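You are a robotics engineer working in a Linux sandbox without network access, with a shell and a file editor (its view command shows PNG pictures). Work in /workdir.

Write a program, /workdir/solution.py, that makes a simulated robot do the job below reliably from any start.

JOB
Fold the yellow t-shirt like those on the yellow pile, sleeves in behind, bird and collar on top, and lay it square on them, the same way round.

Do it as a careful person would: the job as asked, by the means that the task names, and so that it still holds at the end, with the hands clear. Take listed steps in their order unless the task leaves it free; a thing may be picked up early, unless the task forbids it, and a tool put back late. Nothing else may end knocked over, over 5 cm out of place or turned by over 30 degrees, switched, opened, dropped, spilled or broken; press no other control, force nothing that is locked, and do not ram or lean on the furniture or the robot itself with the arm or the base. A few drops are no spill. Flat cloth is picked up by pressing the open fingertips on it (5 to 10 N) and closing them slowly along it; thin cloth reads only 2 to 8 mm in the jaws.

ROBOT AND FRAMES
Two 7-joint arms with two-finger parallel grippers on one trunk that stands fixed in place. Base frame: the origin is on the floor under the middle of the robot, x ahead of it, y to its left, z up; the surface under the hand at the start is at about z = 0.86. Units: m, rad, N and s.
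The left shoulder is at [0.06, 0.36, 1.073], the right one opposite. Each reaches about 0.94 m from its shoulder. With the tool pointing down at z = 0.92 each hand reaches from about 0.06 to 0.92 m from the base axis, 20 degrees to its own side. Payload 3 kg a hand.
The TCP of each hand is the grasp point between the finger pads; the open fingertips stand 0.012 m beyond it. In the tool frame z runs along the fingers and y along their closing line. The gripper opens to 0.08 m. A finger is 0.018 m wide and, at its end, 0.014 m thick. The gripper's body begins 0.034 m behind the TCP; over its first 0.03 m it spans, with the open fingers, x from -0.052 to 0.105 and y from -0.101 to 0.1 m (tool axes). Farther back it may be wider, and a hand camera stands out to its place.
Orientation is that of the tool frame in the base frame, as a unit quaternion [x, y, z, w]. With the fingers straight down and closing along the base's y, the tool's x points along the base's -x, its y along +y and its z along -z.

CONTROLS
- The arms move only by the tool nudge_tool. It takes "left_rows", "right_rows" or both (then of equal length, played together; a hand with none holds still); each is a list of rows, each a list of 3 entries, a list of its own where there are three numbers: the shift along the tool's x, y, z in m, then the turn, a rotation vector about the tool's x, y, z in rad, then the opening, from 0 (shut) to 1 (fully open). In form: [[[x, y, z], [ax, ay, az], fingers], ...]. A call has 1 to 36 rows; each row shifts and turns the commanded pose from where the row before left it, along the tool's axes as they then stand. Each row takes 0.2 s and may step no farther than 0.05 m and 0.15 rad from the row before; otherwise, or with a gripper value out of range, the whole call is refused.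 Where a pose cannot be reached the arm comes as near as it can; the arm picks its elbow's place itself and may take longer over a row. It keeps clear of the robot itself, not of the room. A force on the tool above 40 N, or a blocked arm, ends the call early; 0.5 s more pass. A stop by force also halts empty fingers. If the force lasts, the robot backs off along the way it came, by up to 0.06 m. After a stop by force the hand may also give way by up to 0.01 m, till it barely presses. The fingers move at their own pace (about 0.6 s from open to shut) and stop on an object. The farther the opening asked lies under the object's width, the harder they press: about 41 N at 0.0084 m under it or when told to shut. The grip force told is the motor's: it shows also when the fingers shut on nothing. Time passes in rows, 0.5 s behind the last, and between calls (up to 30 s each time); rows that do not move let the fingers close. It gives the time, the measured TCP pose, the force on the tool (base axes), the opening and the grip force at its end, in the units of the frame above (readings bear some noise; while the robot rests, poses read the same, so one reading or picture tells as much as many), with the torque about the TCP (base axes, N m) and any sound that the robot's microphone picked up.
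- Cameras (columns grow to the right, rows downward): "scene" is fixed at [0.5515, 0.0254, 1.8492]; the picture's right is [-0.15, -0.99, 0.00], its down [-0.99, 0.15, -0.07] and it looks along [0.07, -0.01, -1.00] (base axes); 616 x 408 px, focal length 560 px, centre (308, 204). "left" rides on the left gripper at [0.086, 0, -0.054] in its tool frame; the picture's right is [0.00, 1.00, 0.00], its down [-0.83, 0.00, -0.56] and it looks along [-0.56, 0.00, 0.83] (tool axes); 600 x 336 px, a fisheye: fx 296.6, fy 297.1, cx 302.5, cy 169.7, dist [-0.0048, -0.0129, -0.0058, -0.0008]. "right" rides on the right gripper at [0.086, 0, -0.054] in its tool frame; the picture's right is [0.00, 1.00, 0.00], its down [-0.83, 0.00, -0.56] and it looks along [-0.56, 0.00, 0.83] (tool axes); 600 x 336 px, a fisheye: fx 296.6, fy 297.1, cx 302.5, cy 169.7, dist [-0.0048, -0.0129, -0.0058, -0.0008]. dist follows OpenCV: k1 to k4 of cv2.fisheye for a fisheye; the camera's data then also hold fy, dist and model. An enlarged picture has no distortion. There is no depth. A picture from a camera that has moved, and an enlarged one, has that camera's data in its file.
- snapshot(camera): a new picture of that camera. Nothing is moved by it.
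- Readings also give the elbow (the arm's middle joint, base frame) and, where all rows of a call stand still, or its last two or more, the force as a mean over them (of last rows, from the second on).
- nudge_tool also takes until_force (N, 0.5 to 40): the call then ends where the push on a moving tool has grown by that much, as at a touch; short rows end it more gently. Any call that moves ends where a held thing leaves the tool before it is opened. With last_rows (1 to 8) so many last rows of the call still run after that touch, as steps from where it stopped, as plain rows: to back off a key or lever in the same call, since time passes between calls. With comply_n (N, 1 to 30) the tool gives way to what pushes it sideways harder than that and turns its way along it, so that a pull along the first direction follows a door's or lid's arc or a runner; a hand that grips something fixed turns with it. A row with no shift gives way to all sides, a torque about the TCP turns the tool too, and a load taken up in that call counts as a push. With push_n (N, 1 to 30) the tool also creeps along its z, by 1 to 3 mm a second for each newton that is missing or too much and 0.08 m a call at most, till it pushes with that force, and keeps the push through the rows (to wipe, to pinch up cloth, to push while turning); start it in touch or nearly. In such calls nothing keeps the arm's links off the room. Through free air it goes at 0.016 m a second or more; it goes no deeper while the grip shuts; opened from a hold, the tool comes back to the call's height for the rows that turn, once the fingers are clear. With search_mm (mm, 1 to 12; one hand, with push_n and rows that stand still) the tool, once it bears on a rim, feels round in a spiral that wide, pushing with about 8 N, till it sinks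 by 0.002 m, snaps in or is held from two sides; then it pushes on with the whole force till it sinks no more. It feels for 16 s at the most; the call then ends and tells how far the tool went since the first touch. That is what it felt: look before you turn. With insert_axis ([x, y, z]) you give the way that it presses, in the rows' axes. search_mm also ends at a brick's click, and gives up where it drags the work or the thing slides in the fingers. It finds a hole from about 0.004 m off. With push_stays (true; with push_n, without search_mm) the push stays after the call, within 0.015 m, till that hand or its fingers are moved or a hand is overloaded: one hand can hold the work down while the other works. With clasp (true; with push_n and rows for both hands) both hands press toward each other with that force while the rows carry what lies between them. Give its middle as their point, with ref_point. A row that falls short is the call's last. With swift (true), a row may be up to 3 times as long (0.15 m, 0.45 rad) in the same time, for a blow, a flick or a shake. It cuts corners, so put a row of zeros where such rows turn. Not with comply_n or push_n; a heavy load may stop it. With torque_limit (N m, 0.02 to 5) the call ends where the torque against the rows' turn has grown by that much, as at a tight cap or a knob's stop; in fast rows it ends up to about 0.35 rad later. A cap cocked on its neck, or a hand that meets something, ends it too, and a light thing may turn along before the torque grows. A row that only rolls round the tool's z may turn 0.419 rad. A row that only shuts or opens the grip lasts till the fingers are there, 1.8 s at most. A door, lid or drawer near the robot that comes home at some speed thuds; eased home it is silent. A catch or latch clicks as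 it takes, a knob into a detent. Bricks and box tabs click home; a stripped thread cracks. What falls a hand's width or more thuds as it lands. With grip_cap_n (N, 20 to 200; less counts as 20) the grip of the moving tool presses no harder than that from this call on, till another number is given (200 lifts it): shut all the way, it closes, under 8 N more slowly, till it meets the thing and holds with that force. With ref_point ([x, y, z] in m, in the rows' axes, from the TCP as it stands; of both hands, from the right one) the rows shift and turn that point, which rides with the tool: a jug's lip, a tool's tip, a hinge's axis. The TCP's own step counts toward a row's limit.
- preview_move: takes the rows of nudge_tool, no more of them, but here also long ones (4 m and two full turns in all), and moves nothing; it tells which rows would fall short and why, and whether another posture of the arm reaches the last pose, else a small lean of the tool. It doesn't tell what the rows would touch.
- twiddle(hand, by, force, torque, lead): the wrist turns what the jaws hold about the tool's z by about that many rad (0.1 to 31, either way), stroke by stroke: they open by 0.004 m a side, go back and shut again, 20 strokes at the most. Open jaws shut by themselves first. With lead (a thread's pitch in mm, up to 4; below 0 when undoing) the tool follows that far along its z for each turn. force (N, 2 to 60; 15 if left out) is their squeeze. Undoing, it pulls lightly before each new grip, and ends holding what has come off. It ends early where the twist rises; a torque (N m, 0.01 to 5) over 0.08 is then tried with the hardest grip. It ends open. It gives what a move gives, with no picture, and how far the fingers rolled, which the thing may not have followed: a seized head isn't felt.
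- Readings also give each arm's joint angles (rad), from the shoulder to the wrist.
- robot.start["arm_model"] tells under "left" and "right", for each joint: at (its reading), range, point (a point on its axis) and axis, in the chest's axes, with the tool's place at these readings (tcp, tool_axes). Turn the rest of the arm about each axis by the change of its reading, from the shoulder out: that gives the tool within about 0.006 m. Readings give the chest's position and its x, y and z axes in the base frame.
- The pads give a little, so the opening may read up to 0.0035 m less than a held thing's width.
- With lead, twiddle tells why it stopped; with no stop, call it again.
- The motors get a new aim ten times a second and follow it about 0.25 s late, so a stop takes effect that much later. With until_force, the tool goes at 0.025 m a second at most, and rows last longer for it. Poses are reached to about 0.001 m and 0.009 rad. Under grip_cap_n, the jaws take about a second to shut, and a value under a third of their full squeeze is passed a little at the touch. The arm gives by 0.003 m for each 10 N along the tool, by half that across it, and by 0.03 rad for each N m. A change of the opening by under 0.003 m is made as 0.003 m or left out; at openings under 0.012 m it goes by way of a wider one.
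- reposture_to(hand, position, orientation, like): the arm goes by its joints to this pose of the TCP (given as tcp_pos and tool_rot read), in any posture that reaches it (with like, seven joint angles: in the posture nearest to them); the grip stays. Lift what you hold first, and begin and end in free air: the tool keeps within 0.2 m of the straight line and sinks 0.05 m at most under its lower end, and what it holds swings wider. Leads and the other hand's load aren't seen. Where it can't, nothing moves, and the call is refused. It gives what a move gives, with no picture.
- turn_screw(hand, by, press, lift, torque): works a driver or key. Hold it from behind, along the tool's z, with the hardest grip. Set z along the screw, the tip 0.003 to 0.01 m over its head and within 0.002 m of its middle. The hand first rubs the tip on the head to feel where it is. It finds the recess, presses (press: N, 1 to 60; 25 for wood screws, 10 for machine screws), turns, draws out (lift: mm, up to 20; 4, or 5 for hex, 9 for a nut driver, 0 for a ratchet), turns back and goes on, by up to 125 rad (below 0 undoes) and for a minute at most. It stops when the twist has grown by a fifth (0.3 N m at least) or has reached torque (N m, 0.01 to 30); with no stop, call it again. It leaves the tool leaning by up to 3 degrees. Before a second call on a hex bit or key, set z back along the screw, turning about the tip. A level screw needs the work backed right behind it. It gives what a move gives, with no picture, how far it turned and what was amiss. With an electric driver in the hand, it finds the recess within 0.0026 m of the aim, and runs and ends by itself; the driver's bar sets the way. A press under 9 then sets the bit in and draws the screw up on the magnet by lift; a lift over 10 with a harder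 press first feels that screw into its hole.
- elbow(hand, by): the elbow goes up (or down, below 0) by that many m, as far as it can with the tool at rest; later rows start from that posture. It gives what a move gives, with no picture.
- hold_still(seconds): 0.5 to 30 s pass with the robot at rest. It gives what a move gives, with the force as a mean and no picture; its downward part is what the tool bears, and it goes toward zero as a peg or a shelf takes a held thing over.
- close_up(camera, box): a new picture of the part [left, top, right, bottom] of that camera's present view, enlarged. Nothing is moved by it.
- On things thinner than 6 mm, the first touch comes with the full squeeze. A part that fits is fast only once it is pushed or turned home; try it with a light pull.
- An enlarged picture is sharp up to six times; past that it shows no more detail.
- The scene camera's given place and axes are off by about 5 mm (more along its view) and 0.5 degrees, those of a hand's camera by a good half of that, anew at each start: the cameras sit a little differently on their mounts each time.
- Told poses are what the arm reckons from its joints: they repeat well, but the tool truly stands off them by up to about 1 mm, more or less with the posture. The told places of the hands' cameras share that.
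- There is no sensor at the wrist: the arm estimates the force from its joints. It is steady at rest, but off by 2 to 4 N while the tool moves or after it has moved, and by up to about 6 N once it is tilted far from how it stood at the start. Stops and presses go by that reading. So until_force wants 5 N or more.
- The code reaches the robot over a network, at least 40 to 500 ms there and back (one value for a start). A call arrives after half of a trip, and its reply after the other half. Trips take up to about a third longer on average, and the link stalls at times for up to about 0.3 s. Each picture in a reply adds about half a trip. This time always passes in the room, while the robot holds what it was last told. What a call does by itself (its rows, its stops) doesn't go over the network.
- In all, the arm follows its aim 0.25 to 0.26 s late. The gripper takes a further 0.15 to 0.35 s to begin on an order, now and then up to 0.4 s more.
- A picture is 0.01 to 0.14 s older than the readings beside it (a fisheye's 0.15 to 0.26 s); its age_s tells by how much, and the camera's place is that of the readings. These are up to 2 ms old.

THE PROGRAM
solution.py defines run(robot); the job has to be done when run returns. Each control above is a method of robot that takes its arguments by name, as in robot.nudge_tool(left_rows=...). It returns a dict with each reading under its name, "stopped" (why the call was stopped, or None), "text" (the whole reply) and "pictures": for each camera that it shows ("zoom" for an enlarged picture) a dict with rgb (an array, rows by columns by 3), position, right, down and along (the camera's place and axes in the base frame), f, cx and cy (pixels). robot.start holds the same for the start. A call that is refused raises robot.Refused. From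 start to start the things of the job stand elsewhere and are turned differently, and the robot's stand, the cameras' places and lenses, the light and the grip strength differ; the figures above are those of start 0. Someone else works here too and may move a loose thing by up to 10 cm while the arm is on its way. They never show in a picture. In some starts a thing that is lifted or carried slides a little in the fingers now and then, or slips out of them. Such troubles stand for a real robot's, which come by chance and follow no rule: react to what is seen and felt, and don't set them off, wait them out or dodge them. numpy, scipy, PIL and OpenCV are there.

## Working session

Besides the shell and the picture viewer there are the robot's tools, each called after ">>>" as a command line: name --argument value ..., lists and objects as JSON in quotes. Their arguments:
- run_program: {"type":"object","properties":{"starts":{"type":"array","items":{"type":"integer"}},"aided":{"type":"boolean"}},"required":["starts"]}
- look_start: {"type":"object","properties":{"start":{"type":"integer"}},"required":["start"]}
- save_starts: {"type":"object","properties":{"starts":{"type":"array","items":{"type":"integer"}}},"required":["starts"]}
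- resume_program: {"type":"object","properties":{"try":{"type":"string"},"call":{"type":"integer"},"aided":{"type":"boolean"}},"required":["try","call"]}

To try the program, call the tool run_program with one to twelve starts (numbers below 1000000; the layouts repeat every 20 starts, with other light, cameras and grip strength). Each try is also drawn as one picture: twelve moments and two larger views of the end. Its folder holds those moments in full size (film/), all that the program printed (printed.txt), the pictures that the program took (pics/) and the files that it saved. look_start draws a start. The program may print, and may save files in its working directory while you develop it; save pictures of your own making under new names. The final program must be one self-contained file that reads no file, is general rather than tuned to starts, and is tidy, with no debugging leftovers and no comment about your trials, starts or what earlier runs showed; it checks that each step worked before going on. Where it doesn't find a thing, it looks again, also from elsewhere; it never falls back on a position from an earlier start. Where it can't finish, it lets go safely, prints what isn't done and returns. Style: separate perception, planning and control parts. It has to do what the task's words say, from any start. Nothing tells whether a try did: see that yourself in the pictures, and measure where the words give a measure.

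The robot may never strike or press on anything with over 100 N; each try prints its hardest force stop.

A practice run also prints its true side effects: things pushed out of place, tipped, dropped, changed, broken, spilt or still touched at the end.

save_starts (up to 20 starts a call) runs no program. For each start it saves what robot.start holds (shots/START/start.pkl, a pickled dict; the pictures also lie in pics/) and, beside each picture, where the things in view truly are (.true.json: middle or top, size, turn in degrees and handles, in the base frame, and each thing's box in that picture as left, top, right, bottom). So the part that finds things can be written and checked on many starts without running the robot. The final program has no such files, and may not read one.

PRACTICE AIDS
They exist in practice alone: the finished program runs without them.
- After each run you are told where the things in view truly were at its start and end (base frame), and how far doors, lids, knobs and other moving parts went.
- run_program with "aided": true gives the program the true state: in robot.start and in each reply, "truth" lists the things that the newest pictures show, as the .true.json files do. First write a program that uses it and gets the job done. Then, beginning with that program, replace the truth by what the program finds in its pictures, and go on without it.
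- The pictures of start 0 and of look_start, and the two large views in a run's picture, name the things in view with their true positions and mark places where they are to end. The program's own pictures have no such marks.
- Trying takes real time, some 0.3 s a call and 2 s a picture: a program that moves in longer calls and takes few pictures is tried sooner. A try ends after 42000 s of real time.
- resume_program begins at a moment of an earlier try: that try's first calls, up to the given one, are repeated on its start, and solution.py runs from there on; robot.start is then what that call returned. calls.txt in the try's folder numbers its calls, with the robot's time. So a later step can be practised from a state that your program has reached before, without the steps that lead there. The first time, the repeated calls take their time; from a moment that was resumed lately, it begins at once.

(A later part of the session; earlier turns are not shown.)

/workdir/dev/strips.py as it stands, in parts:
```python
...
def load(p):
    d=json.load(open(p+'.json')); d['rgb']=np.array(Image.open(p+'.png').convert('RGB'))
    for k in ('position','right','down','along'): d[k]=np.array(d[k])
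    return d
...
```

>>> run_program --starts '[0,1,4,5,7,8,12,17]' --aided true

```text
start 0: the program ran to its end; ended at 174 s after 88 calls; force stops 0; side effects: none; picture: runs/009_start0/film.png
truly, at the start (base frame, m): yellow t-shirt middle [0.642, -0.18, 0.862], its own corners (two of the hem, then the upper outer ends) [[0.484, -0.018, 0.862], [0.441, -0.284, 0.865], [0.696, -0.401, 0.863], [0.762, 0.012, 0.863]], the middle of its top edge [0.801, -0.206, 0.862], 100% lying open; folded yellow t-shirt middle [0.587, 0.285, 0.898], turned -109.0 degrees; folded yellow t-shirt middle [0.596, 0.279, 0.878], turned -111.0 degrees; shirt pile board middle [0.599, 0.286, 0.881], turned -110.0 degrees
truly, at the end (base frame, m): yellow t-shirt middle [0.579, 0.295, 0.919], its own corners (two of the hem, then the upper outer ends) [[0.67, 0.312, 0.917], [0.624, 0.207, 0.918], [0.633, 0.279, 0.913], [0.606, 0.269, 0.913]], the middle of its top edge [0.668, 0.281, 0.914], 32% lying open; folded yellow t-shirt middle [0.584, 0.287, 0.898], turned -109.0 degrees; folded yellow t-shirt middle [0.596, 0.279, 0.878], turned -111.0 degrees; shirt pile board middle [0.599, 0.286, 0.881], turned -110.0 degrees
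truly, parts that move: paint shaker switch turns from 0 (shut) to 36 (open) degrees: -0 at the start, -0 to -0 on the way, -0 at the end; ultrasonic run key slides from 0 (shut) to 4 (open) mm: -0 at the start, -0 to -0 on the way, -0 at the end; paint shaker cup turns from 0 (shut) to 360 (open) degrees: -0 at the start, -0 to -0 on the way, -0 at the end; shavings drawer slides from 0 (shut) to 78 (open) mm: 0 at the start, 0 to 0 on the way, 0 at the end

start 1: the program ran to its end; ended at 144 s after 88 calls; force stops 0; side effects: none; picture: runs/009_start1/film.png
truly, at the start (base frame, m): yellow t-shirt middle [0.635, -0.18, 0.862], its own corners (two of the hem, then the upper outer ends) [[0.819, -0.313, 0.862], [0.816, -0.043, 0.865], [0.545, 0.028, 0.863], [0.55, -0.39, 0.863]], the middle of its top edge [0.474, -0.182, 0.862], 100% lying open; folded yellow t-shirt middle [0.591, 0.331, 0.898], turned -85.0 degrees; folded yellow t-shirt middle [0.6, 0.338, 0.878], turned -88.0 degrees; shirt pile board middle [0.6, 0.337, 0.881], turned -86.0 degrees; airbrush colour cup middle [0.88, 0.01, 0.876], turned 90.0 degrees; painting bench top left drawer middle [0.777, -0.22, 0.73], slid to 0.0 (shut 0.0, open 0.601)
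truly, at the end (base frame, m): yellow t-shirt middle [0.58, 0.334, 0.921], its own corners (two of the hem, then the upper outer ends) [[0.649, 0.388, 0.916], [0.657, 0.294, 0.915], [0.621, 0.345, 0.913], [0.635, 0.328, 0.918]], the middle of its top edge [0.669, 0.344, 0.91], 29% lying open; folded yellow t-shirt middle [0.591, 0.331, 0.898], turned -85.0 degrees; folded yellow t-shirt middle [0.6, 0.338, 0.878], turned -88.0 degrees; shirt pile board middle [0.6, 0.337, 0.881], turned -86.0 degrees
truly, parts that move: painting bench top left drawer slides from 0 (shut) to 601 (open) mm: 0 at the start, 0 to 0 on the way, 0 at the end; ultrasonic run key slides from 0 (shut) to 4 (open) mm: -0 at the start, -0 to -0 on the way, -0 at the end; paint shaker cup turns from 0 (shut) to 360 (open) degrees: -0 at the start, -0 to -0 on the way, -0 at the end; paint shaker switch turns from 0 (shut) to 36 (open) degrees: -0 at the start, -0 to -0 on the way, -0 at the end; shavings drawer slides from 0 (shut) to 78 (open) mm: 0 at the start, 0 to 0 on the way, 0 at the end

start 4: the program ran to its end; ended at 139 s after 71 calls; force stops 0; side effects: none; picture: runs/009_start4/film.png
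truly, at the start (base frame, m): yellow t-shirt middle [0.642, -0.18, 0.862], its own corners (two of the hem, then the upper outer ends) [[0.469, -0.035, 0.862], [0.452, -0.303, 0.865], [0.717, -0.394, 0.863], [0.743, 0.023, 0.863]], the middle of its top edge [0.803, -0.19, 0.862], 100% lying open; folded yellow t-shirt middle [0.602, 0.254, 0.898], turned -99.0 degrees; folded yellow t-shirt middle [0.61, 0.249, 0.878], turned -101.0 degrees; shirt pile board middle [0.613, 0.257, 0.881], turned -100.0 degrees; separated paint bottle middle [0.88, 0.25, 0.908], turned 90.0 degrees; blunt pencil middle [0.851, 0.35, 0.864], turned -84.0 degrees; blunt pencil middle [0.851, 0.39, 0.864], turned -87.0 degrees; separated paint bottle middle [0.88, 0.18, 0.908], turned 90.0 degrees; blunt pencil middle [0.851, 0.43, 0.864], turned -90.0 degrees
truly, at the end (base frame, m): yellow t-shirt middle [0.592, 0.256, 0.922], its own corners (two of the hem, then the upper outer ends) [[0.685, 0.321, 0.924], [0.663, 0.216, 0.925], [0.637, 0.28, 0.918], [0.626, 0.243, 0.913]], the middle of its top edge [0.677, 0.249, 0.913], 28% lying open; folded yellow t-shirt middle [0.602, 0.254, 0.898], turned -99.0 degrees; folded yellow t-shirt middle [0.61, 0.249, 0.878], turned -101.0 degrees
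truly, parts that move: ultrasonic run key slides from 0 (shut) to 4 (open) mm: -0 at the start, -0 to -0 on the way, -0 at the end; paint shaker cup turns from 0 (shut) to 360 (open) degrees: -0 at the start, -0 to -0 on the way, -0 at the end; paint shaker switch turns from 0 (shut) to 36 (open) degrees: -0 at the start, -0 to -0 on the way, -0 at the end; shavings drawer slides from 0 (shut) to 78 (open) mm: 0 at the start, 0 to 0 on the way, 0 at the end

start 5: the program ran to its end; ended at 124 s after 71 calls; force stops 0; side effects: none; picture: runs/009_start5/film.png
truly, at the start (base frame, m): yellow t-shirt middle [0.642, -0.18, 0.862], its own corners (two of the hem, then the upper outer ends) [[0.456, -0.051, 0.862], [0.465, -0.32, 0.865], [0.737, -0.386, 0.863], [0.723, 0.032, 0.863]], the middle of its top edge [0.803, -0.174, 0.862], 100% lying open; folded yellow t-shirt middle [0.582, 0.248, 0.898], turned -69.0 degrees; folded yellow t-shirt middle [0.589, 0.26, 0.878], turned -72.0 degrees; shirt pile board middle [0.59, 0.256, 0.881], turned -71.0 degrees
truly, at the end (base frame, m): yellow t-shirt middle [0.57, 0.242, 0.922], its own corners (two of the hem, then the upper outer ends) [[0.62, 0.304, 0.922], [0.65, 0.238, 0.921], [0.601, 0.286, 0.924], [0.612, 0.243, 0.914]], the middle of its top edge [0.657, 0.273, 0.91], 30% lying open; folded yellow t-shirt middle [0.582, 0.248, 0.898], turned -69.0 degrees; folded yellow t-shirt middle [0.589, 0.26, 0.878], turned -72.0 degrees
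truly, parts that move: ultrasonic run key slides from 0 (shut) to 4 (open) mm: -0 at the start, -0 to -0 on the way, -0 at the end; paint shaker cup turns from 0 (shut) to 360 (open) degrees: -0 at the start, -0 to -0 on the way, -0 at the end; paint shaker switch turns from 0 (shut) to 36 (open) degrees: -0 at the start, -0 to -0 on the way, -0 at the end; shavings drawer slides from 0 (shut) to 78 (open) mm: 0 at the start, 0 to 0 on the way, 0 at the end

start 7: the program ran to its end; ended at 147 s after 71 calls; force stops 0; side effects: none; picture: runs/009_start7/film.png
truly, at the start (base frame, m): yellow t-shirt middle [0.642, -0.18, 0.862], its own corners (two of the hem, then the upper outer ends) [[0.482, -0.02, 0.862], [0.442, -0.286, 0.865], [0.698, -0.4, 0.863], [0.76, 0.014, 0.863]], the middle of its top edge [0.801, -0.204, 0.862], 100% lying open; folded yellow t-shirt middle [0.583, 0.246, 0.898], turned -73.0 degrees; folded yellow t-shirt middle [0.591, 0.258, 0.878], turned -76.0 degrees; shirt pile board middle [0.592, 0.254, 0.881], turned -75.0 degrees; blunt pencil middle [0.851, 0.35, 0.864], turned -84.0 degrees; blunt pencil middle [0.851, 0.39, 0.864], turned -87.0 degrees; separated paint bottle middle [0.88, 0.25, 0.908], turned 90.0 degrees; blunt pencil middle [0.851, 0.43, 0.864], turned -90.0 degrees
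truly, at the end (base frame, m): yellow t-shirt middle [0.574, 0.245, 0.923], its own corners (two of the hem, then the upper outer ends) [[0.621, 0.34, 0.918], [0.66, 0.209, 0.922], [0.61, 0.278, 0.918], [0.609, 0.261, 0.913]], the middle of its top edge [0.663, 0.263, 0.91], 30% lying open; folded yellow t-shirt middle [0.583, 0.246, 0.898], turned -73.0 degrees; folded yellow t-shirt middle [0.591, 0.258, 0.878], turned -76.0 degrees
truly, parts that move: ultrasonic run key slides from 0 (shut) to 4 (open) mm: -0 at the start, -0 to -0 on the way, -0 at the end; paint shaker cup turns from 0 (shut) to 360 (open) degrees: -0 at the start, -0 to -0 on the way, -0 at the end; paint shaker switch turns from 0 (shut) to 36 (open) degrees: -0 at the start, -0 to -0 on the way, -0 at the end; shavings drawer slides from 0 (shut) to 78 (open) mm: 0 at the start, 0 to 0 on the way, 0 at the end

start 8: the program ran to its end; ended at 143 s after 72 calls; force stops 0; side effects: none; picture: runs/009_start8/film.png
truly, at the start (base frame, m): yellow t-shirt middle [0.635, -0.179, 0.862], its own corners (two of the hem, then the upper outer ends) [[0.793, -0.342, 0.862], [0.837, -0.076, 0.865], [0.583, 0.041, 0.863], [0.514, -0.371, 0.863]], the middle of its top edge [0.476, -0.153, 0.862], 100% lying open; folded yellow t-shirt middle [0.598, 0.319, 0.898], turned -80.0 degrees; folded yellow t-shirt middle [0.607, 0.33, 0.878], turned -83.0 degrees; shirt pile board middle [0.608, 0.326, 0.881], turned -81.0 degrees; blunt pencil middle [0.851, 0.35, 0.864], turned -84.0 degrees; blunt pencil middle [0.851, 0.39, 0.864], turned -87.0 degrees; blunt pencil middle [0.851, 0.43, 0.864], turned -90.0 degrees; separated paint bottle middle [0.88, 0.25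, 0.908], turned 90.0 degrees
truly, at the end (base frame, m): yellow t-shirt middle [0.591, 0.312, 0.923], its own corners (two of the hem, then the upper outer ends) [[0.653, 0.349, 0.918], [0.671, 0.279, 0.917], [0.626, 0.325, 0.924], [0.645, 0.318, 0.927]], the middle of its top edge [0.674, 0.321, 0.91], 29% lying open; folded yellow t-shirt middle [0.598, 0.319, 0.898], turned -80.0 degrees; folded yellow t-shirt middle [0.607, 0.33, 0.878], turned -83.0 degrees; shirt pile board middle [0.608, 0.326, 0.881], turned -81.0 degrees
truly, parts that move: paint shaker switch turns from 0 (shut) to 36 (open) degrees: -0 at the start, -0 to -0 on the way, -0 at the end; ultrasonic run key slides from 0 (shut) to 4 (open) mm: -0 at the start, -0 to -0 on the way, -0 at the end; paint shaker cup turns from 0 (shut) to 360 (open) degrees: -0 at the start, -0 to -0 on the way, -0 at the end; shavings drawer slides from 0 (shut) to 78 (open) mm: 0 at the start, 0 to 0 on the way, 0 at the end

start 12: the program ran to its end; ended at 141 s after 71 calls; force stops 0; side effects: none; picture: runs/009_start12/film.png
truly, at the start (base frame, m): yellow t-shirt middle [0.635, -0.18, 0.862], its own corners (two of the hem, then the upper outer ends) [[0.835, -0.287, 0.862], [0.795, -0.02, 0.865], [0.517, 0.014, 0.863], [0.579, -0.4, 0.863]], the middle of its top edge [0.476, -0.204, 0.862], 100% lying open; folded yellow t-shirt middle [0.582, 0.321, 0.898], turned -82.0 degrees; folded yellow t-shirt middle [0.591, 0.33, 0.878], turned -84.0 degrees; shirt pile board middle [0.592, 0.327, 0.881], turned -83.0 degrees
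truly, at the end (base frame, m): yellow t-shirt middle [0.572, 0.322, 0.921], its own corners (two of the hem, then the upper outer ends) [[0.636, 0.377, 0.918], [0.66, 0.267, 0.917], [0.612, 0.321, 0.913], [0.612, 0.323, 0.924]], the middle of its top edge [0.662, 0.336, 0.91], 31% lying open; folded yellow t-shirt middle [0.582, 0.321, 0.898], turned -82.0 degrees; folded yellow t-shirt middle [0.591, 0.33, 0.878], turned -84.0 degrees; shirt pile board middle [0.592, 0.327, 0.881], turned -83.0 degrees
truly, parts that move: ultrasonic run key slides from 0 (shut) to 4 (open) mm: -0 at the start, -0 to -0 on the way, -0 at the end; paint shaker cup turns from 0 (shut) to 360 (open) degrees: -0 at the start, -0 to -0 on the way, -0 at the end; paint shaker switch turns from 0 (shut) to 36 (open) degrees: -0 at the start, -0 to -0 on the way, -0 at the end; shavings drawer slides from 0 (shut) to 78 (open) mm: 0 at the start, 0 to 0 on the way, 0 at the end

start 17: the program ran to its end; ended at 80 s after 37 calls; force stops 0; side effects: none; picture: runs/009_start17/film.png
truly, at the start (base frame, m): yellow t-shirt middle [0.635, -0.181, 0.862], its own corners (two of the hem, then the upper outer ends) [[0.839, -0.28, 0.862], [0.789, -0.015, 0.865], [0.51, 0.009, 0.863], [0.587, -0.402, 0.863]], the middle of its top edge [0.477, -0.21, 0.862], 100% lying open; folded yellow t-shirt middle [0.597, 0.293, 0.898], turned -82.0 degrees; folded yellow t-shirt middle [0.606, 0.303, 0.878], turned -84.0 degrees; shirt pile board middle [0.606, 0.3, 0.881], turned -83.0 degrees
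truly, at the end (base frame, m): yellow t-shirt middle [0.611, -0.117, 0.868], its own corners (two of the hem, then the upper outer ends) [[0.487, -0.254, 0.862], [0.546, -0.29, 0.861], [0.613, -0.023, 0.861], [0.667, -0.056, 0.864]], the middle of its top edge [0.687, 0.02, 0.862], 55% lying open; airbrush colour cup middle [0.88, 0.01, 0.876], turned 90.0 degrees; airbrush colour cup middle [0.88, 0.07, 0.876], turned 90.0 degrees; folded yellow t-shirt middle [0.597, 0.293, 0.898], turned -82.0 degrees; folded yellow t-shirt middle [0.606, 0.303, 0.878], turned -84.0 degrees; shirt pile board middle [0.606, 0.3, 0.881], turned -83.0 degrees; separated paint bottle middle [0.88, 0.18, 0.908], turned 90.0 degrees; open blue paint tin middle [1.04, -0.43, 0.871], turned 90.0 degrees
truly, parts that move: ultrasonic run key slides from 0 (shut) to 4 (open) mm: -0 at the start, -0 to -0 on the way, -0 at the end; paint shaker cup turns from 0 (shut) to 360 (open) degrees: -0 at the start, -0 to -0 on the way, -0 at the end
Not done: stopped in row 3 (left hand): the arm was blocked (arm near the other arm); the commanded pose is now the measured one
```

```bash
cd /workdir && python dev/summ.py 009; grep -h '## scan' runs/009_start{0,1}/log.txt; tail -6 runs/009_start17/log.txt | cut -c1-200; python dev/ends.py 009
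```

```text
start0 | f1 [-0.025  0.074] top0.887 | strip 0.340 0.151 hemgap 0.080 top0.885 | end 0.176 0.175 sides [0.141 0.153 0.156 0.174] hemgap 0.115 top0.942 ['3.3/3.6', '3.3/3.3', '6.6/7.6']
start1 | f1 [-0.029  0.073] top0.877 | strip 0.337 0.144 hemgap 0.062 top0.882 | end 0.178 0.159 sides [0.155 0.143 0.164 0.159] hemgap 0.094 top0.941 ['3.2/4.0', '4.3/3.2', '6.8/5.8']
start4 | f1 [-0.04   0.081] top0.881 | strip 0.344 0.147 hemgap 0.072 top0.882 | end 0.178 0.158 sides [0.14  0.155 0.158 0.155] hemgap 0.107 top0.946 ['3.6/3.4', '2.5/3.0', '5.8/7.8']
start5 | f1 [-0.017  0.076] top0.880 | strip 0.351 0.149 hemgap 0.057 top0.884 | end 0.185 0.165 sides [0.152 0.148 0.159 0.168] hemgap 0.072 top0.944 ['3.5/3.3', '3.3/3.1', '5.5/6.4']
start7 | f1 [-0.015  0.076] top0.886 | strip 0.343 0.152 hemgap 0.085 top0.883 | end 0.180 0.163 sides [0.156 0.147 0.159 0.149] hemgap 0.137 top0.943 ['3.6/3.3', '3.3/3.3', '6.3/5.0']
start8 | f1 [-0.024  0.078] top0.878 | strip 0.340 0.149 hemgap 0.068 top0.883 | end 0.178 0.167 sides [0.144 0.154 0.152 0.174] hemgap 0.072 top0.948 ['3.1/3.5', '3.9/3.5', '6.2/6.2']
start12 | f1 [-0.032  0.083] top0.882 | strip 0.341 0.156 hemgap 0.089 top0.886 | end 0.182 0.172 sides [0.151 0.158 0.155 0.167] hemgap 0.113 top0.941 ['2.9/3.1', '3.2/2.9', '7.3/5.9']
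start17 | f1 [-0.028  0.08 ] top0.880 | strip 0.341 0.148 hemgap 0.069 top0.884 ['2.9/2.9', '3.2/3.8']
## scan 0.45 0.2 0 [[1, 44], [-1, -48], [12, 18], [-7, -11], [30, 24], [-20, -77], [40, -69], [47, 89], [-26, 73]]
## scan 0 0.2 0 [[-6, 43], [-9, -50], [6, 14], [-14, -14], [22, 21], [-35, -73], [41, -58], [38, 86], [-38, 68]]
## scan -0.3 0.2 0 [[-9, 48], [-12, -53], [6, 13], [-14, -14], [21, 17], [-42, -71], [38, -65], [30, 84], [-42, 66]]
## scan 0 0.2 0 [[-3, 46], [-5, -55], [9, 13], [-9, -14], [25, 20], [-34, -76], [34, -74], [36, 88], [-34, 70]]
## scan 0 0.45 0 [[-4, 30], [-8, -47], [5, 15], [-18, -14], [14, 25], [-35, -68], [33, -66], [49, 78], [-8, 78]]
## scan 0 0.3 -0.03 [[-4, 28], [-4, -47], [5, 15], [-23, -16], [25, 17], [-32, -65], [34, -68], [47, 77], [-28, 57]]
## scan 0 0.2 0.004 [[-2, 50], [-9, -57], [7, 7], [-9, -11], [24, 20], [-38, -78], [33, -76], [26, 98], [-29, 73]]
## scan 0 0.2 0 [[-2, 51], [-6, -57], [7, 8], [-9, -11], [25, 21], [-35, -77], [35, -75], [26, 98], [-34, 70]]
## scan 0.45 0.2 0 [[-8, 34], [-13, -34], [-5, 10], [17, -16], [34, -7], [-45, -61], [72, -65], [41, 69], [-22, 75]]
## scan 0 0.2 0 [[-16, 33], [-29, -33], [-13, 7], [8, -18], [15, -12], [-37, 70], [-54, -65], [55, -63], [30, 64]]
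## scan -0.3 0.2 0 [[-18, 36], [-35, -35], [-14, 5], [5, -18], [10, -13], [-47, 66], [-62, -63], [48, -65], [25, 63]]
## scan 0 0.2 0 [[-13, 37], [-26, -35], [-10, 6], [9, -17], [20, -13], [-39, 69], [-54, -66], [63, -62], [31, 63]]
## scan 0 0.45 0 [[-15, 31], [-32, -32], [-11, 8], [7, -18], [12, -13], [-56, -64], [55, -59], [36, 58], [-29, 64]]
## scan 0 0.3 -0.03 [[-14, 28], [-35, -29], [-13, 7], [14, -19], [21, -15], [-28, 61], [-52, -64], [58, -45], [37, 54]]
## scan 0 0.2 0.004 [[-10, 42], [-26, -33], [-10, 9], [13, -6], [23, -10], [-37, 70], [-55, -61], [63, -62], [34, 66]]
## scan 0 0.2 0 [[-12, 40], [-23, -36], [-10, 7], [14, -8], [22, -13], [-40, 68], [-52, -64], [66, -62], [27, 71]]
37 nudge_tool {'left_rows': 3} real=1171 t=80.2 l [0.5052, -0.0652, 0.9777] Fz-0.4 w0.0499 r [0.7097, -0.1903, 0.9778] Fz0.2 w0.0499
    NOTE left hand out of reach, approached as far as the arm can: row 3 (row 3: the arm would meet the other arm; short by 0.023 m and 0.0 rad)
    NOTE right hand out of reach, approached as far as the arm can: row 3 (row 3: the arm would meet the other arm; short by 0.012 m and 0.0 rad)
    NOTE stops so far: 1
    NOTE stopped in row 3 (left hand): the arm was blocked (arm near the other arm); the commanded pose is now the measured one
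    Q [0.775, 0.246, -0.009, 2.03, -0.038, 0.742, 0.25] [-2.564, -0.555, 2.714, 1.559, 0.333, 1.189, -2.536]
```

View /tmp/m.png

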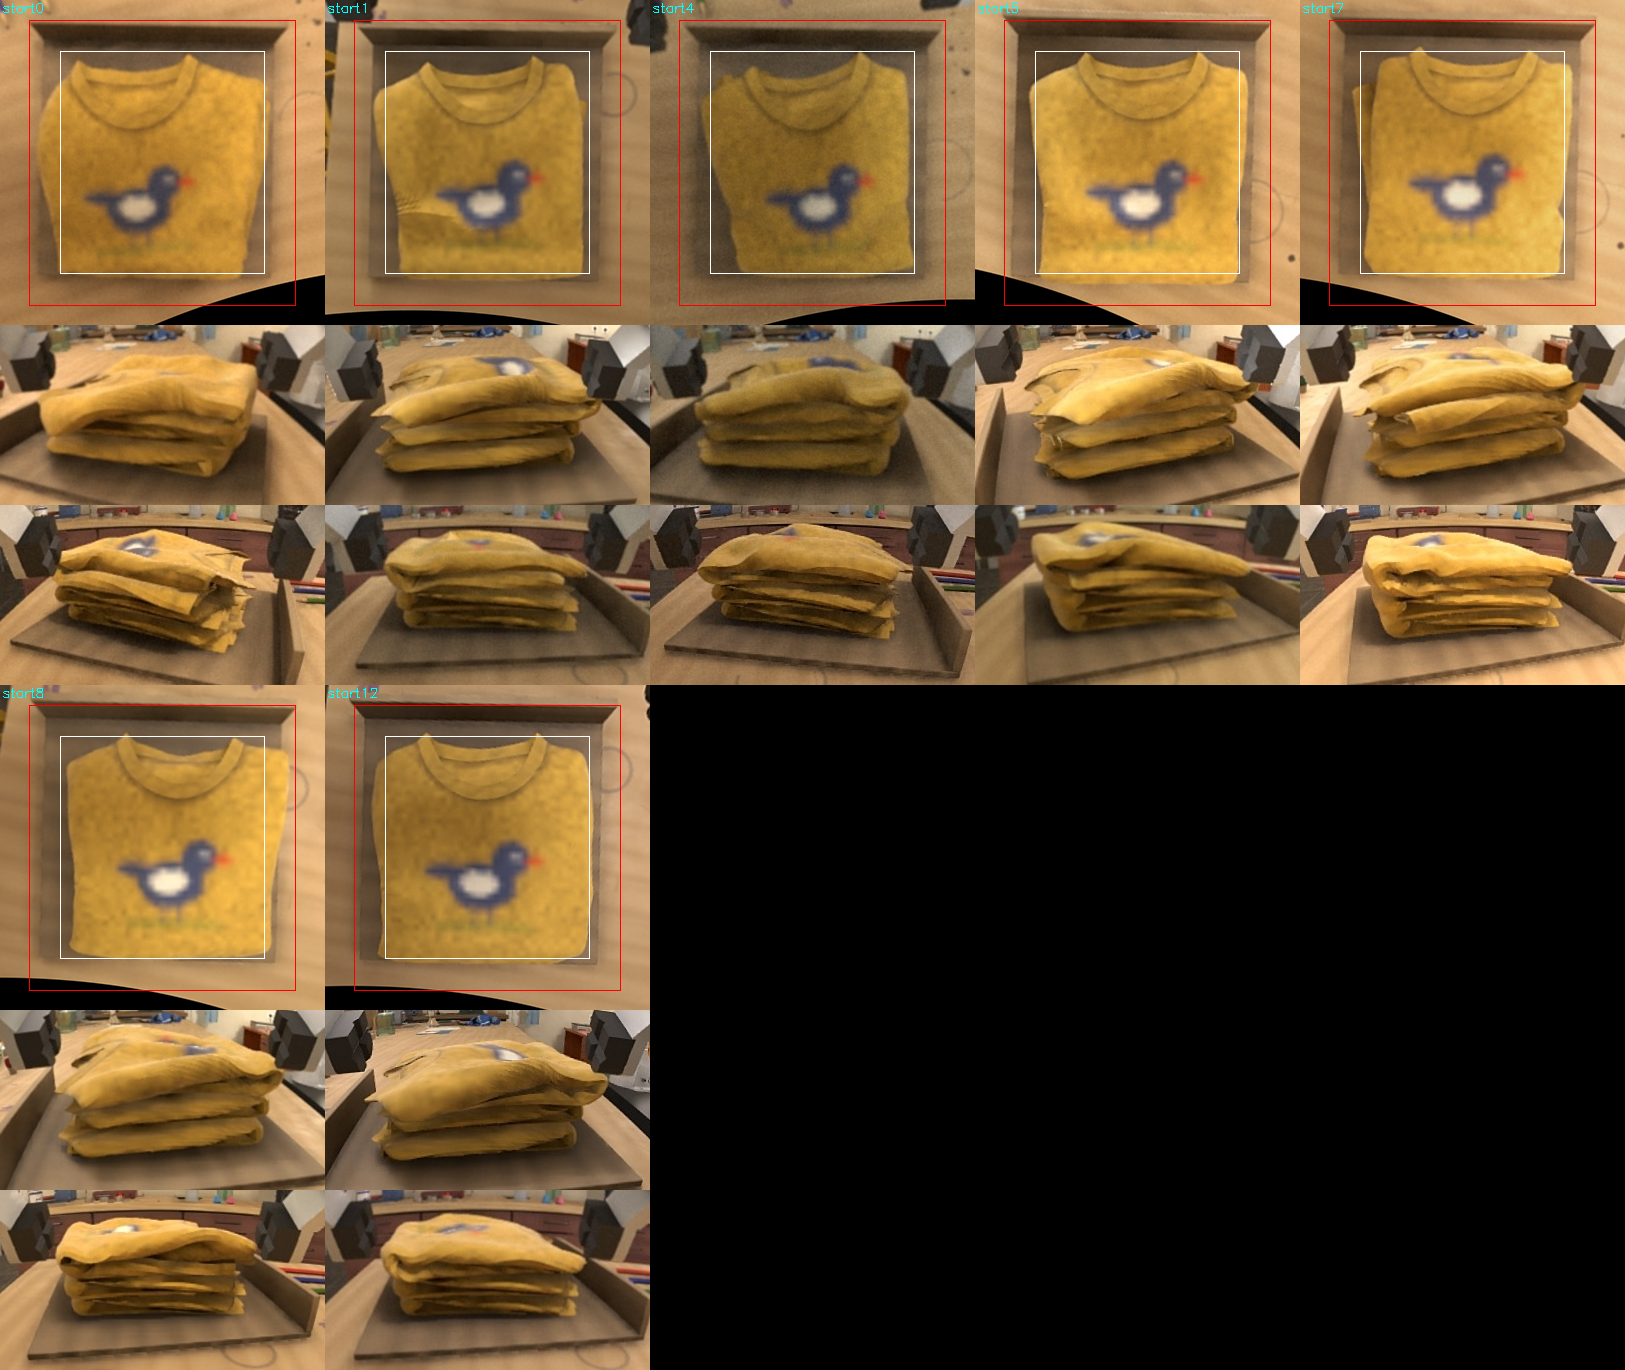

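```bash
cd /workdir && grep -v TRUTH runs/007_start2/log.txt | tail -14 | cut -c1-190; for s in 17 12 4; do echo "== $s"; grep -v TRUTH runs/009_start$s/log.txt | awk '/^[0-9]+ (nudge|elbow)/{n=$1} /^    Q/{print n,$0}' | tr -d ',' | awk '{printf "%s L %s %s %s %s %s %s %s R %s %s %s %s %s %s %s\n",$1,$3,$4,$5,$6,$7,$8,$9,$10,$11,$12,$13,$14,$15,$16}' | grep -E '^(1|10|14|15|16|17|20|21|22|23|24|25|30|31|35|36|37|38|39|43|44|47|50|51) '; done; python - <<'E'
import pickle
d=pickle.load(open('/workdir/shots/0/start.pkl','rb'))
for h in ('left','right'):
    m=d['arm_model'][h]
    print(h,m.keys() if isinstance(m,dict) else type(m))
print(d['arm_model']['left'])
E
```

```text
    Q [0.093, 0.01, 0.01, 1.749, 0.028, 1.627, 0.094] [-0.88, 0.25, 1.477, 1.436, -0.164, 1.806, 0.585]
32 snapshot {'camera': 'right'} real=910
## fold 1 Frame(origin=array([0.532, 0.003]), angle=-0.872) Frame(origin=array([0.532, 0.005]), angle=-0.870) 0.001 0.004 [-0.     0.074]
33 nudge_tool {'left_rows': 17} real=918 t=57.1 l [0.4871, -0.0602, 0.9555] Fz-0.6 w0.0222 r [0.6805, -0.2809, 0.9545] Fz0.1 w0.0217
    Q [0.464, 0.304, 0.328, 1.997, -0.124, 0.869, 0.007] [-0.953, 0.981, 1.367, 1.817, -1.012, 1.271, -1.58]
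34 nudge_tool {'left_rows': 3} real=925 t=58.4 l [0.4875, -0.0588, 0.8829] Fz-1.8 w0.0222 r [0.6814, -0.2831, 0.8829] Fz0.1 w0.0217
    Q [0.483, 0.422, 0.298, 2.039, -0.187, 0.702, 0.04] [-0.911, 1.049, 1.253, 1.843, -1.117, 1.164, -1.532]
35 nudge_tool {'left_rows': 8, 'push_n': 8} real=973 t=60.7 l [0.4878, -0.0591, 0.8745] Fz8.2 w0.0222 r [0.6817, -0.2835, 0.8748] Fz6.9 w0.0217
    Q [0.487, 0.438, 0.293, 2.04, -0.197, 0.681, 0.045] [-0.906, 1.056, 1.236, 1.843, -1.126, 1.148, -1.531]
36 nudge_tool {'left_rows': 6, 'push_n': 8} real=1145 t=68.5 l [0.4879, -0.0594, 0.8745] Fz8.1 w0.0006 r [0.6819, -0.283, 0.8746] Fz9.0 w0.0013
    Q [0.485, 0.44, 0.295, 2.037, -0.194, 0.682, 0.044] [-0.902, 1.052, 1.232, 1.845, -1.124, 1.143, -1.531]
37 nudge_tool {'left_rows': 3} real=1172 t=69.7 l [0.4865, -0.058, 0.9075] Fz-0.7 w0.0000 r [0.6811, -0.2834, 0.9084] Fz-1.6 w0.0013
    NOTE stopped in row 3 (left hand): the held thing left the tool; the commanded pose is now the measured one
    Q [0.475, 0.375, 0.312, 2.032, -0.166, 0.761, 0.026] [-0.923, 1.005, 1.281, 1.84, -1.061, 1.19, -1.555]
== 17
1 L [0.075 0.012 0.03 1.744 0.028 1.635 0.101] R [0.278 0.012 0.054 1.48 0.054 1.801 0.337]
10 L [0.614 0.456 0.274 1.763 -0.148 0.944 1.15] R [-0.187 1.278 1.316 0.967 -1.187 1.538 -2.601]
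14 L [0.621 0.522 0.258 1.784 -0.159 0.867 1.148] R [-0.199 1.319 1.278 1.011 -1.199 1.466 -2.588]
15 L [0.571 -0.318 -0.031 2.152 -0.01 1.307 -1.546] R [-1.571 0.873 2.56 2.421 -0.431 1.511 0.152]
16 L [0.531 1.066 -0.005 0.815 0.007 1.419 -1.574] R [-1.065 0.894 1.269 2.039 -0.621 1.222 -0.489]
17 L [0.531 1.094 -0.005 0.808 0.003 1.272 -1.567] R [-1.007 0.93 1.216 1.934 -0.627 1.258 -0.541]
20 L [0.529 0.935 0.002 0.848 -0.007 1.239 -1.559] R [-1.232 0.653 1.48 2.089 -0.738 1.114 -0.433]
21 L [0.464 0.017 -0.363 1.738 0.03 1.635 0.099] R [-0.829 0.258 1.429 1.414 -0.164 1.82 0.583]
23 L [0.586 0.456 -0.065 1.745 0.037 0.939 -1.628] R [-1.477 0.628 1.792 2.524 -0.785 0.953 -0.113]
24 L [0.567 0.565 -0.047 1.768 0.042 0.815 -1.642] R [-1.234 0.553 1.464 2.546 -0.878 0.742 -0.072]
25 L [0.565 0.578 -0.044 1.773 0.04 0.789 -1.642] R [-1.192 0.552 1.415 2.545 -0.899 0.719 -0.058]
30 L [0.543 0.461 -0.01 2.101 0.066 0.18 -1.667] R [-1.262 0.195 1.571 2.649 -1.206 0.531 0.354]
31 L [0.541 0.461 -0.01 2.101 0.066 0.18 -1.667] R [-1.255 0.195 1.566 2.648 -1.203 0.531 0.358]
36 L [0.702 0.147 0.082 2.14 -0.061 0.728 0.269] R [-2.389 -0.728 2.363 1.398 0.581 1.34 -2.683]
37 L [0.775 0.246 -0.009 2.03 -0.038 0.742 0.25] R [-2.564 -0.555 2.714 1.559 0.333 1.189 -2.536]
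== 12
1 L [0.051 0.012 0.052 1.745 0.03 1.632 0.103] R [0.222 0.009 0.112 1.485 0.049 1.798 0.339]
10 L [0.581 0.443 0.304 1.791 -0.164 0.937 1.114] R [-0.206 1.299 1.363 0.984 -1.227 1.553 -2.555]
14 L [0.592 0.501 0.286 1.82 -0.176 0.848 1.124] R [-0.211 1.318 1.279 1.025 -1.204 1.47 -2.545]
15 L [0.531 -0.316 0.0 2.149 0.0 1.312 -1.56] R [-1.567 0.885 2.557 2.431 -0.442 1.51 0.155]
16 L [0.52 1.063 0.021 0.82 -0.021 1.417 -1.562] R [-1.065 0.901 1.276 2.039 -0.632 1.227 -0.489]
17 L [0.517 1.091 0.024 0.817 -0.019 1.267 -1.559] R [-1.011 0.937 1.22 1.934 -0.632 1.262 -0.529]
20 L [0.513 0.949 0.03 0.822 -0.028 1.257 -1.553] R [-1.237 0.665 1.487 2.091 -0.752 1.119 -0.436]
21 L [0.426 0.009 -0.321 1.751 0.028 1.628 0.098] R [-0.773 0.286 1.403 1.389 -0.192 1.84 0.607]
23 L [0.564 0.449 -0.04 1.756 0.024 0.934 -1.62] R [-1.491 0.641 1.805 2.536 -0.791 0.951 -0.106]
24 L [0.557 0.555 -0.026 1.784 0.017 0.81 -1.611] R [-1.255 0.552 1.482 2.566 -0.89 0.735 -0.056]
25 L [0.555 0.569 -0.024 1.787 0.017 0.787 -1.609] R [-1.215 0.55 1.433 2.562 -0.908 0.714 -0.047]
30 L [0.508 0.454 0.026 2.112 0.051 0.171 -1.656] R [-1.323 0.211 1.634 2.665 -1.222 0.541 0.374]
31 L [0.506 0.454 0.028 2.114 0.051 0.171 -1.658] R [-1.323 0.209 1.634 2.663 -1.222 0.539 0.374]
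36 L [0.681 0.141 0.115 2.149 -0.07 0.728 0.29] R [-0.646 1.077 1.342 1.421 -0.92 1.484 -1.923]
37 L [0.737 0.415 0.026 1.827 -0.052 0.777 0.241] R [-0.749 1.025 1.379 1.74 -0.918 1.347 -1.749]
38 L [0.737 0.529 0.026 1.855 -0.066 0.632 0.255] R [-0.719 1.107 1.278 1.768 -1.002 1.241 -1.733]
39 L [0.737 0.552 0.024 1.848 -0.068 0.613 0.257] R [-0.714 1.114 1.26 1.775 -1.012 1.22 -1.728]
44 L [0.089 0.246 -0.237 1.698 0.274 1.216 -1.66] R [0.264 1.173 1.091 0.901 -1.0 0.667 -0.728]
47 L [0.141 -0.237 -0.195 2.616 0.353 0.347 -1.84] R [0.222 0.92 1.014 1.351 -1.126 0.937 -0.332]
50 L [0.564 -0.194 -0.529 2.794 0.778 0.087 -2.217] R [0.202 0.892 0.937 1.592 -1.229 0.768 -0.14]
== 4
1 L [0.054 0.01 0.054 1.745 0.024 1.632 0.105] R [0.209 0.007 0.126 1.487 0.047 1.796 0.346]
10 L [0.527 0.367 0.314 1.904 -0.147 0.892 0.838] R [-0.29 1.22 1.269 1.08 -1.115 1.485 -2.349]
14 L [0.543 0.433 0.293 1.929 -0.175 0.806 0.853] R [-0.295 1.258 1.222 1.112 -1.131 1.417 -2.335]
15 L [0.63 0.175 0.511 1.606 -0.086 1.382 0.276] R [-1.707 0.953 2.072 2.051 -0.801 1.644 -1.737]
16 L [0.215 0.532 0.328 1.826 0.253 0.962 -0.522] R [-0.11 1.269 0.988 0.742 -1.011 1.822 -1.772]
17 L [0.187 0.576 0.311 1.77 0.243 0.995 -0.555] R [-0.077 1.29 0.974 0.716 -1.037 1.712 -1.761]
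20 L [0.326 0.33 0.218 1.833 -0.082 0.983 -0.297] R [-0.346 1.108 1.18 1.042 -0.979 1.501 -1.679]
21 L [0.099 0.014 0.01 1.737 0.023 1.642 0.11] R [-0.848 0.236 1.435 1.428 -0.148 1.812 0.565]
23 L [0.466 0.318 0.323 1.976 -0.126 0.869 0.01] R [-0.927 0.963 1.333 1.784 -0.991 1.26 -1.607]
24 L [0.49 0.436 0.291 2.012 -0.19 0.714 0.054] R [-0.883 1.04 1.229 1.808 -1.094 1.159 -1.566]
25 L [0.494 0.454 0.286 2.012 -0.197 0.695 0.059] R [-0.876 1.047 1.211 1.808 -1.105 1.143 -1.564]
30 L [0.686 0.442 0.188 1.981 -0.674 0.85 0.497] R [-1.103 1.079 1.239 2.033 -1.251 0.686 -1.525]
31 L [0.686 0.442 0.19 1.981 -0.674 0.85 0.497] R [-1.101 1.079 1.239 2.033 -1.251 0.686 -1.524]
36 L [0.316 0.972 0.356 0.829 -0.175 1.337 -1.874] R [-0.766 -0.251 1.035 2.473 0.424 0.717 -0.766]
37 L [0.387 0.904 0.372 1.019 -0.173 1.288 -1.742] R [-0.71 0.302 1.063 2.215 -0.332 0.688 -0.152]
38 L [0.382 0.979 0.36 1.075 -0.187 1.162 -1.749] R [-0.534 0.44 0.852 2.236 -0.543 0.546 -0.01]
39 L [0.386 0.995 0.358 1.079 -0.19 1.141 -1.747] R [-0.506 0.464 0.819 2.227 -0.571 0.531 0.007]
44 L [-0.152 0.387 0.241 1.517 0.112 1.262 -1.682] R [0.255 0.993 0.89 0.867 -0.648 1.136 -0.56]
47 L [0.068 -0.098 0.005 2.464 0.571 0.44 -2.175] R [0.248 0.67 0.778 1.566 -0.963 0.843 -0.059]
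50 L [1.44 -0.216 -1.374 2.686 0.457 0.12 -2.18] R [0.305 0.696 0.712 1.724 -1.133 0.703 0.18]
left dict_keys(['at', 'range', 'point', 'axis', 'slides', 'tcp', 'tool_axes'])
right dict_keys(['at', 'range', 'point', 'axis', 'slides', 'tcp', 'tool_axes'])
{'at': [-0.06283, -0.16633, 0.04311, 1.85982, 0.00646, 1.44775, -0.02304], 'range': [[-2.86234, 2.86234], [-1.72788, 1.72788], [-2.86234, 2.86234], [0.10472, 3.03687], [-2.86234, 2.86234], [-0.57596, 3.12414], [-3.64774, 2.07694]], 'point': [[0.06, 0.36, 0.0], [0.06, 0.36, 0.0], [0.0078, 0.3567, 0.3116], [0.0892, 0.3583, 0.3253], [0.4803, 0.366, 0.3601], [0.4803, 0.366, 0.3601], [0.5683, 0.3679, 0.2531]], 'axis': [[0.0, 0.0, -1.0], [-0.0627, 0.998, 0.0], [0.1652, 0.0104, -0.9862], [-0.0203, 0.9998, 0.0071], [-0.9922, -0.021, 0.1226], [-0.0211, 0.9998, 0.0006], [-0.0002, -0.0006, 1.0]], 'slides': [False, False, False, False, False, False, False], 'tcp': [0.5683, 0.368, 0.1531], 'tool_axes': [[-1.0, 0.002, -0.0002], [0.002, 1.0, 0.0006], [0.0002, 0.0006, -1.0]]}
```

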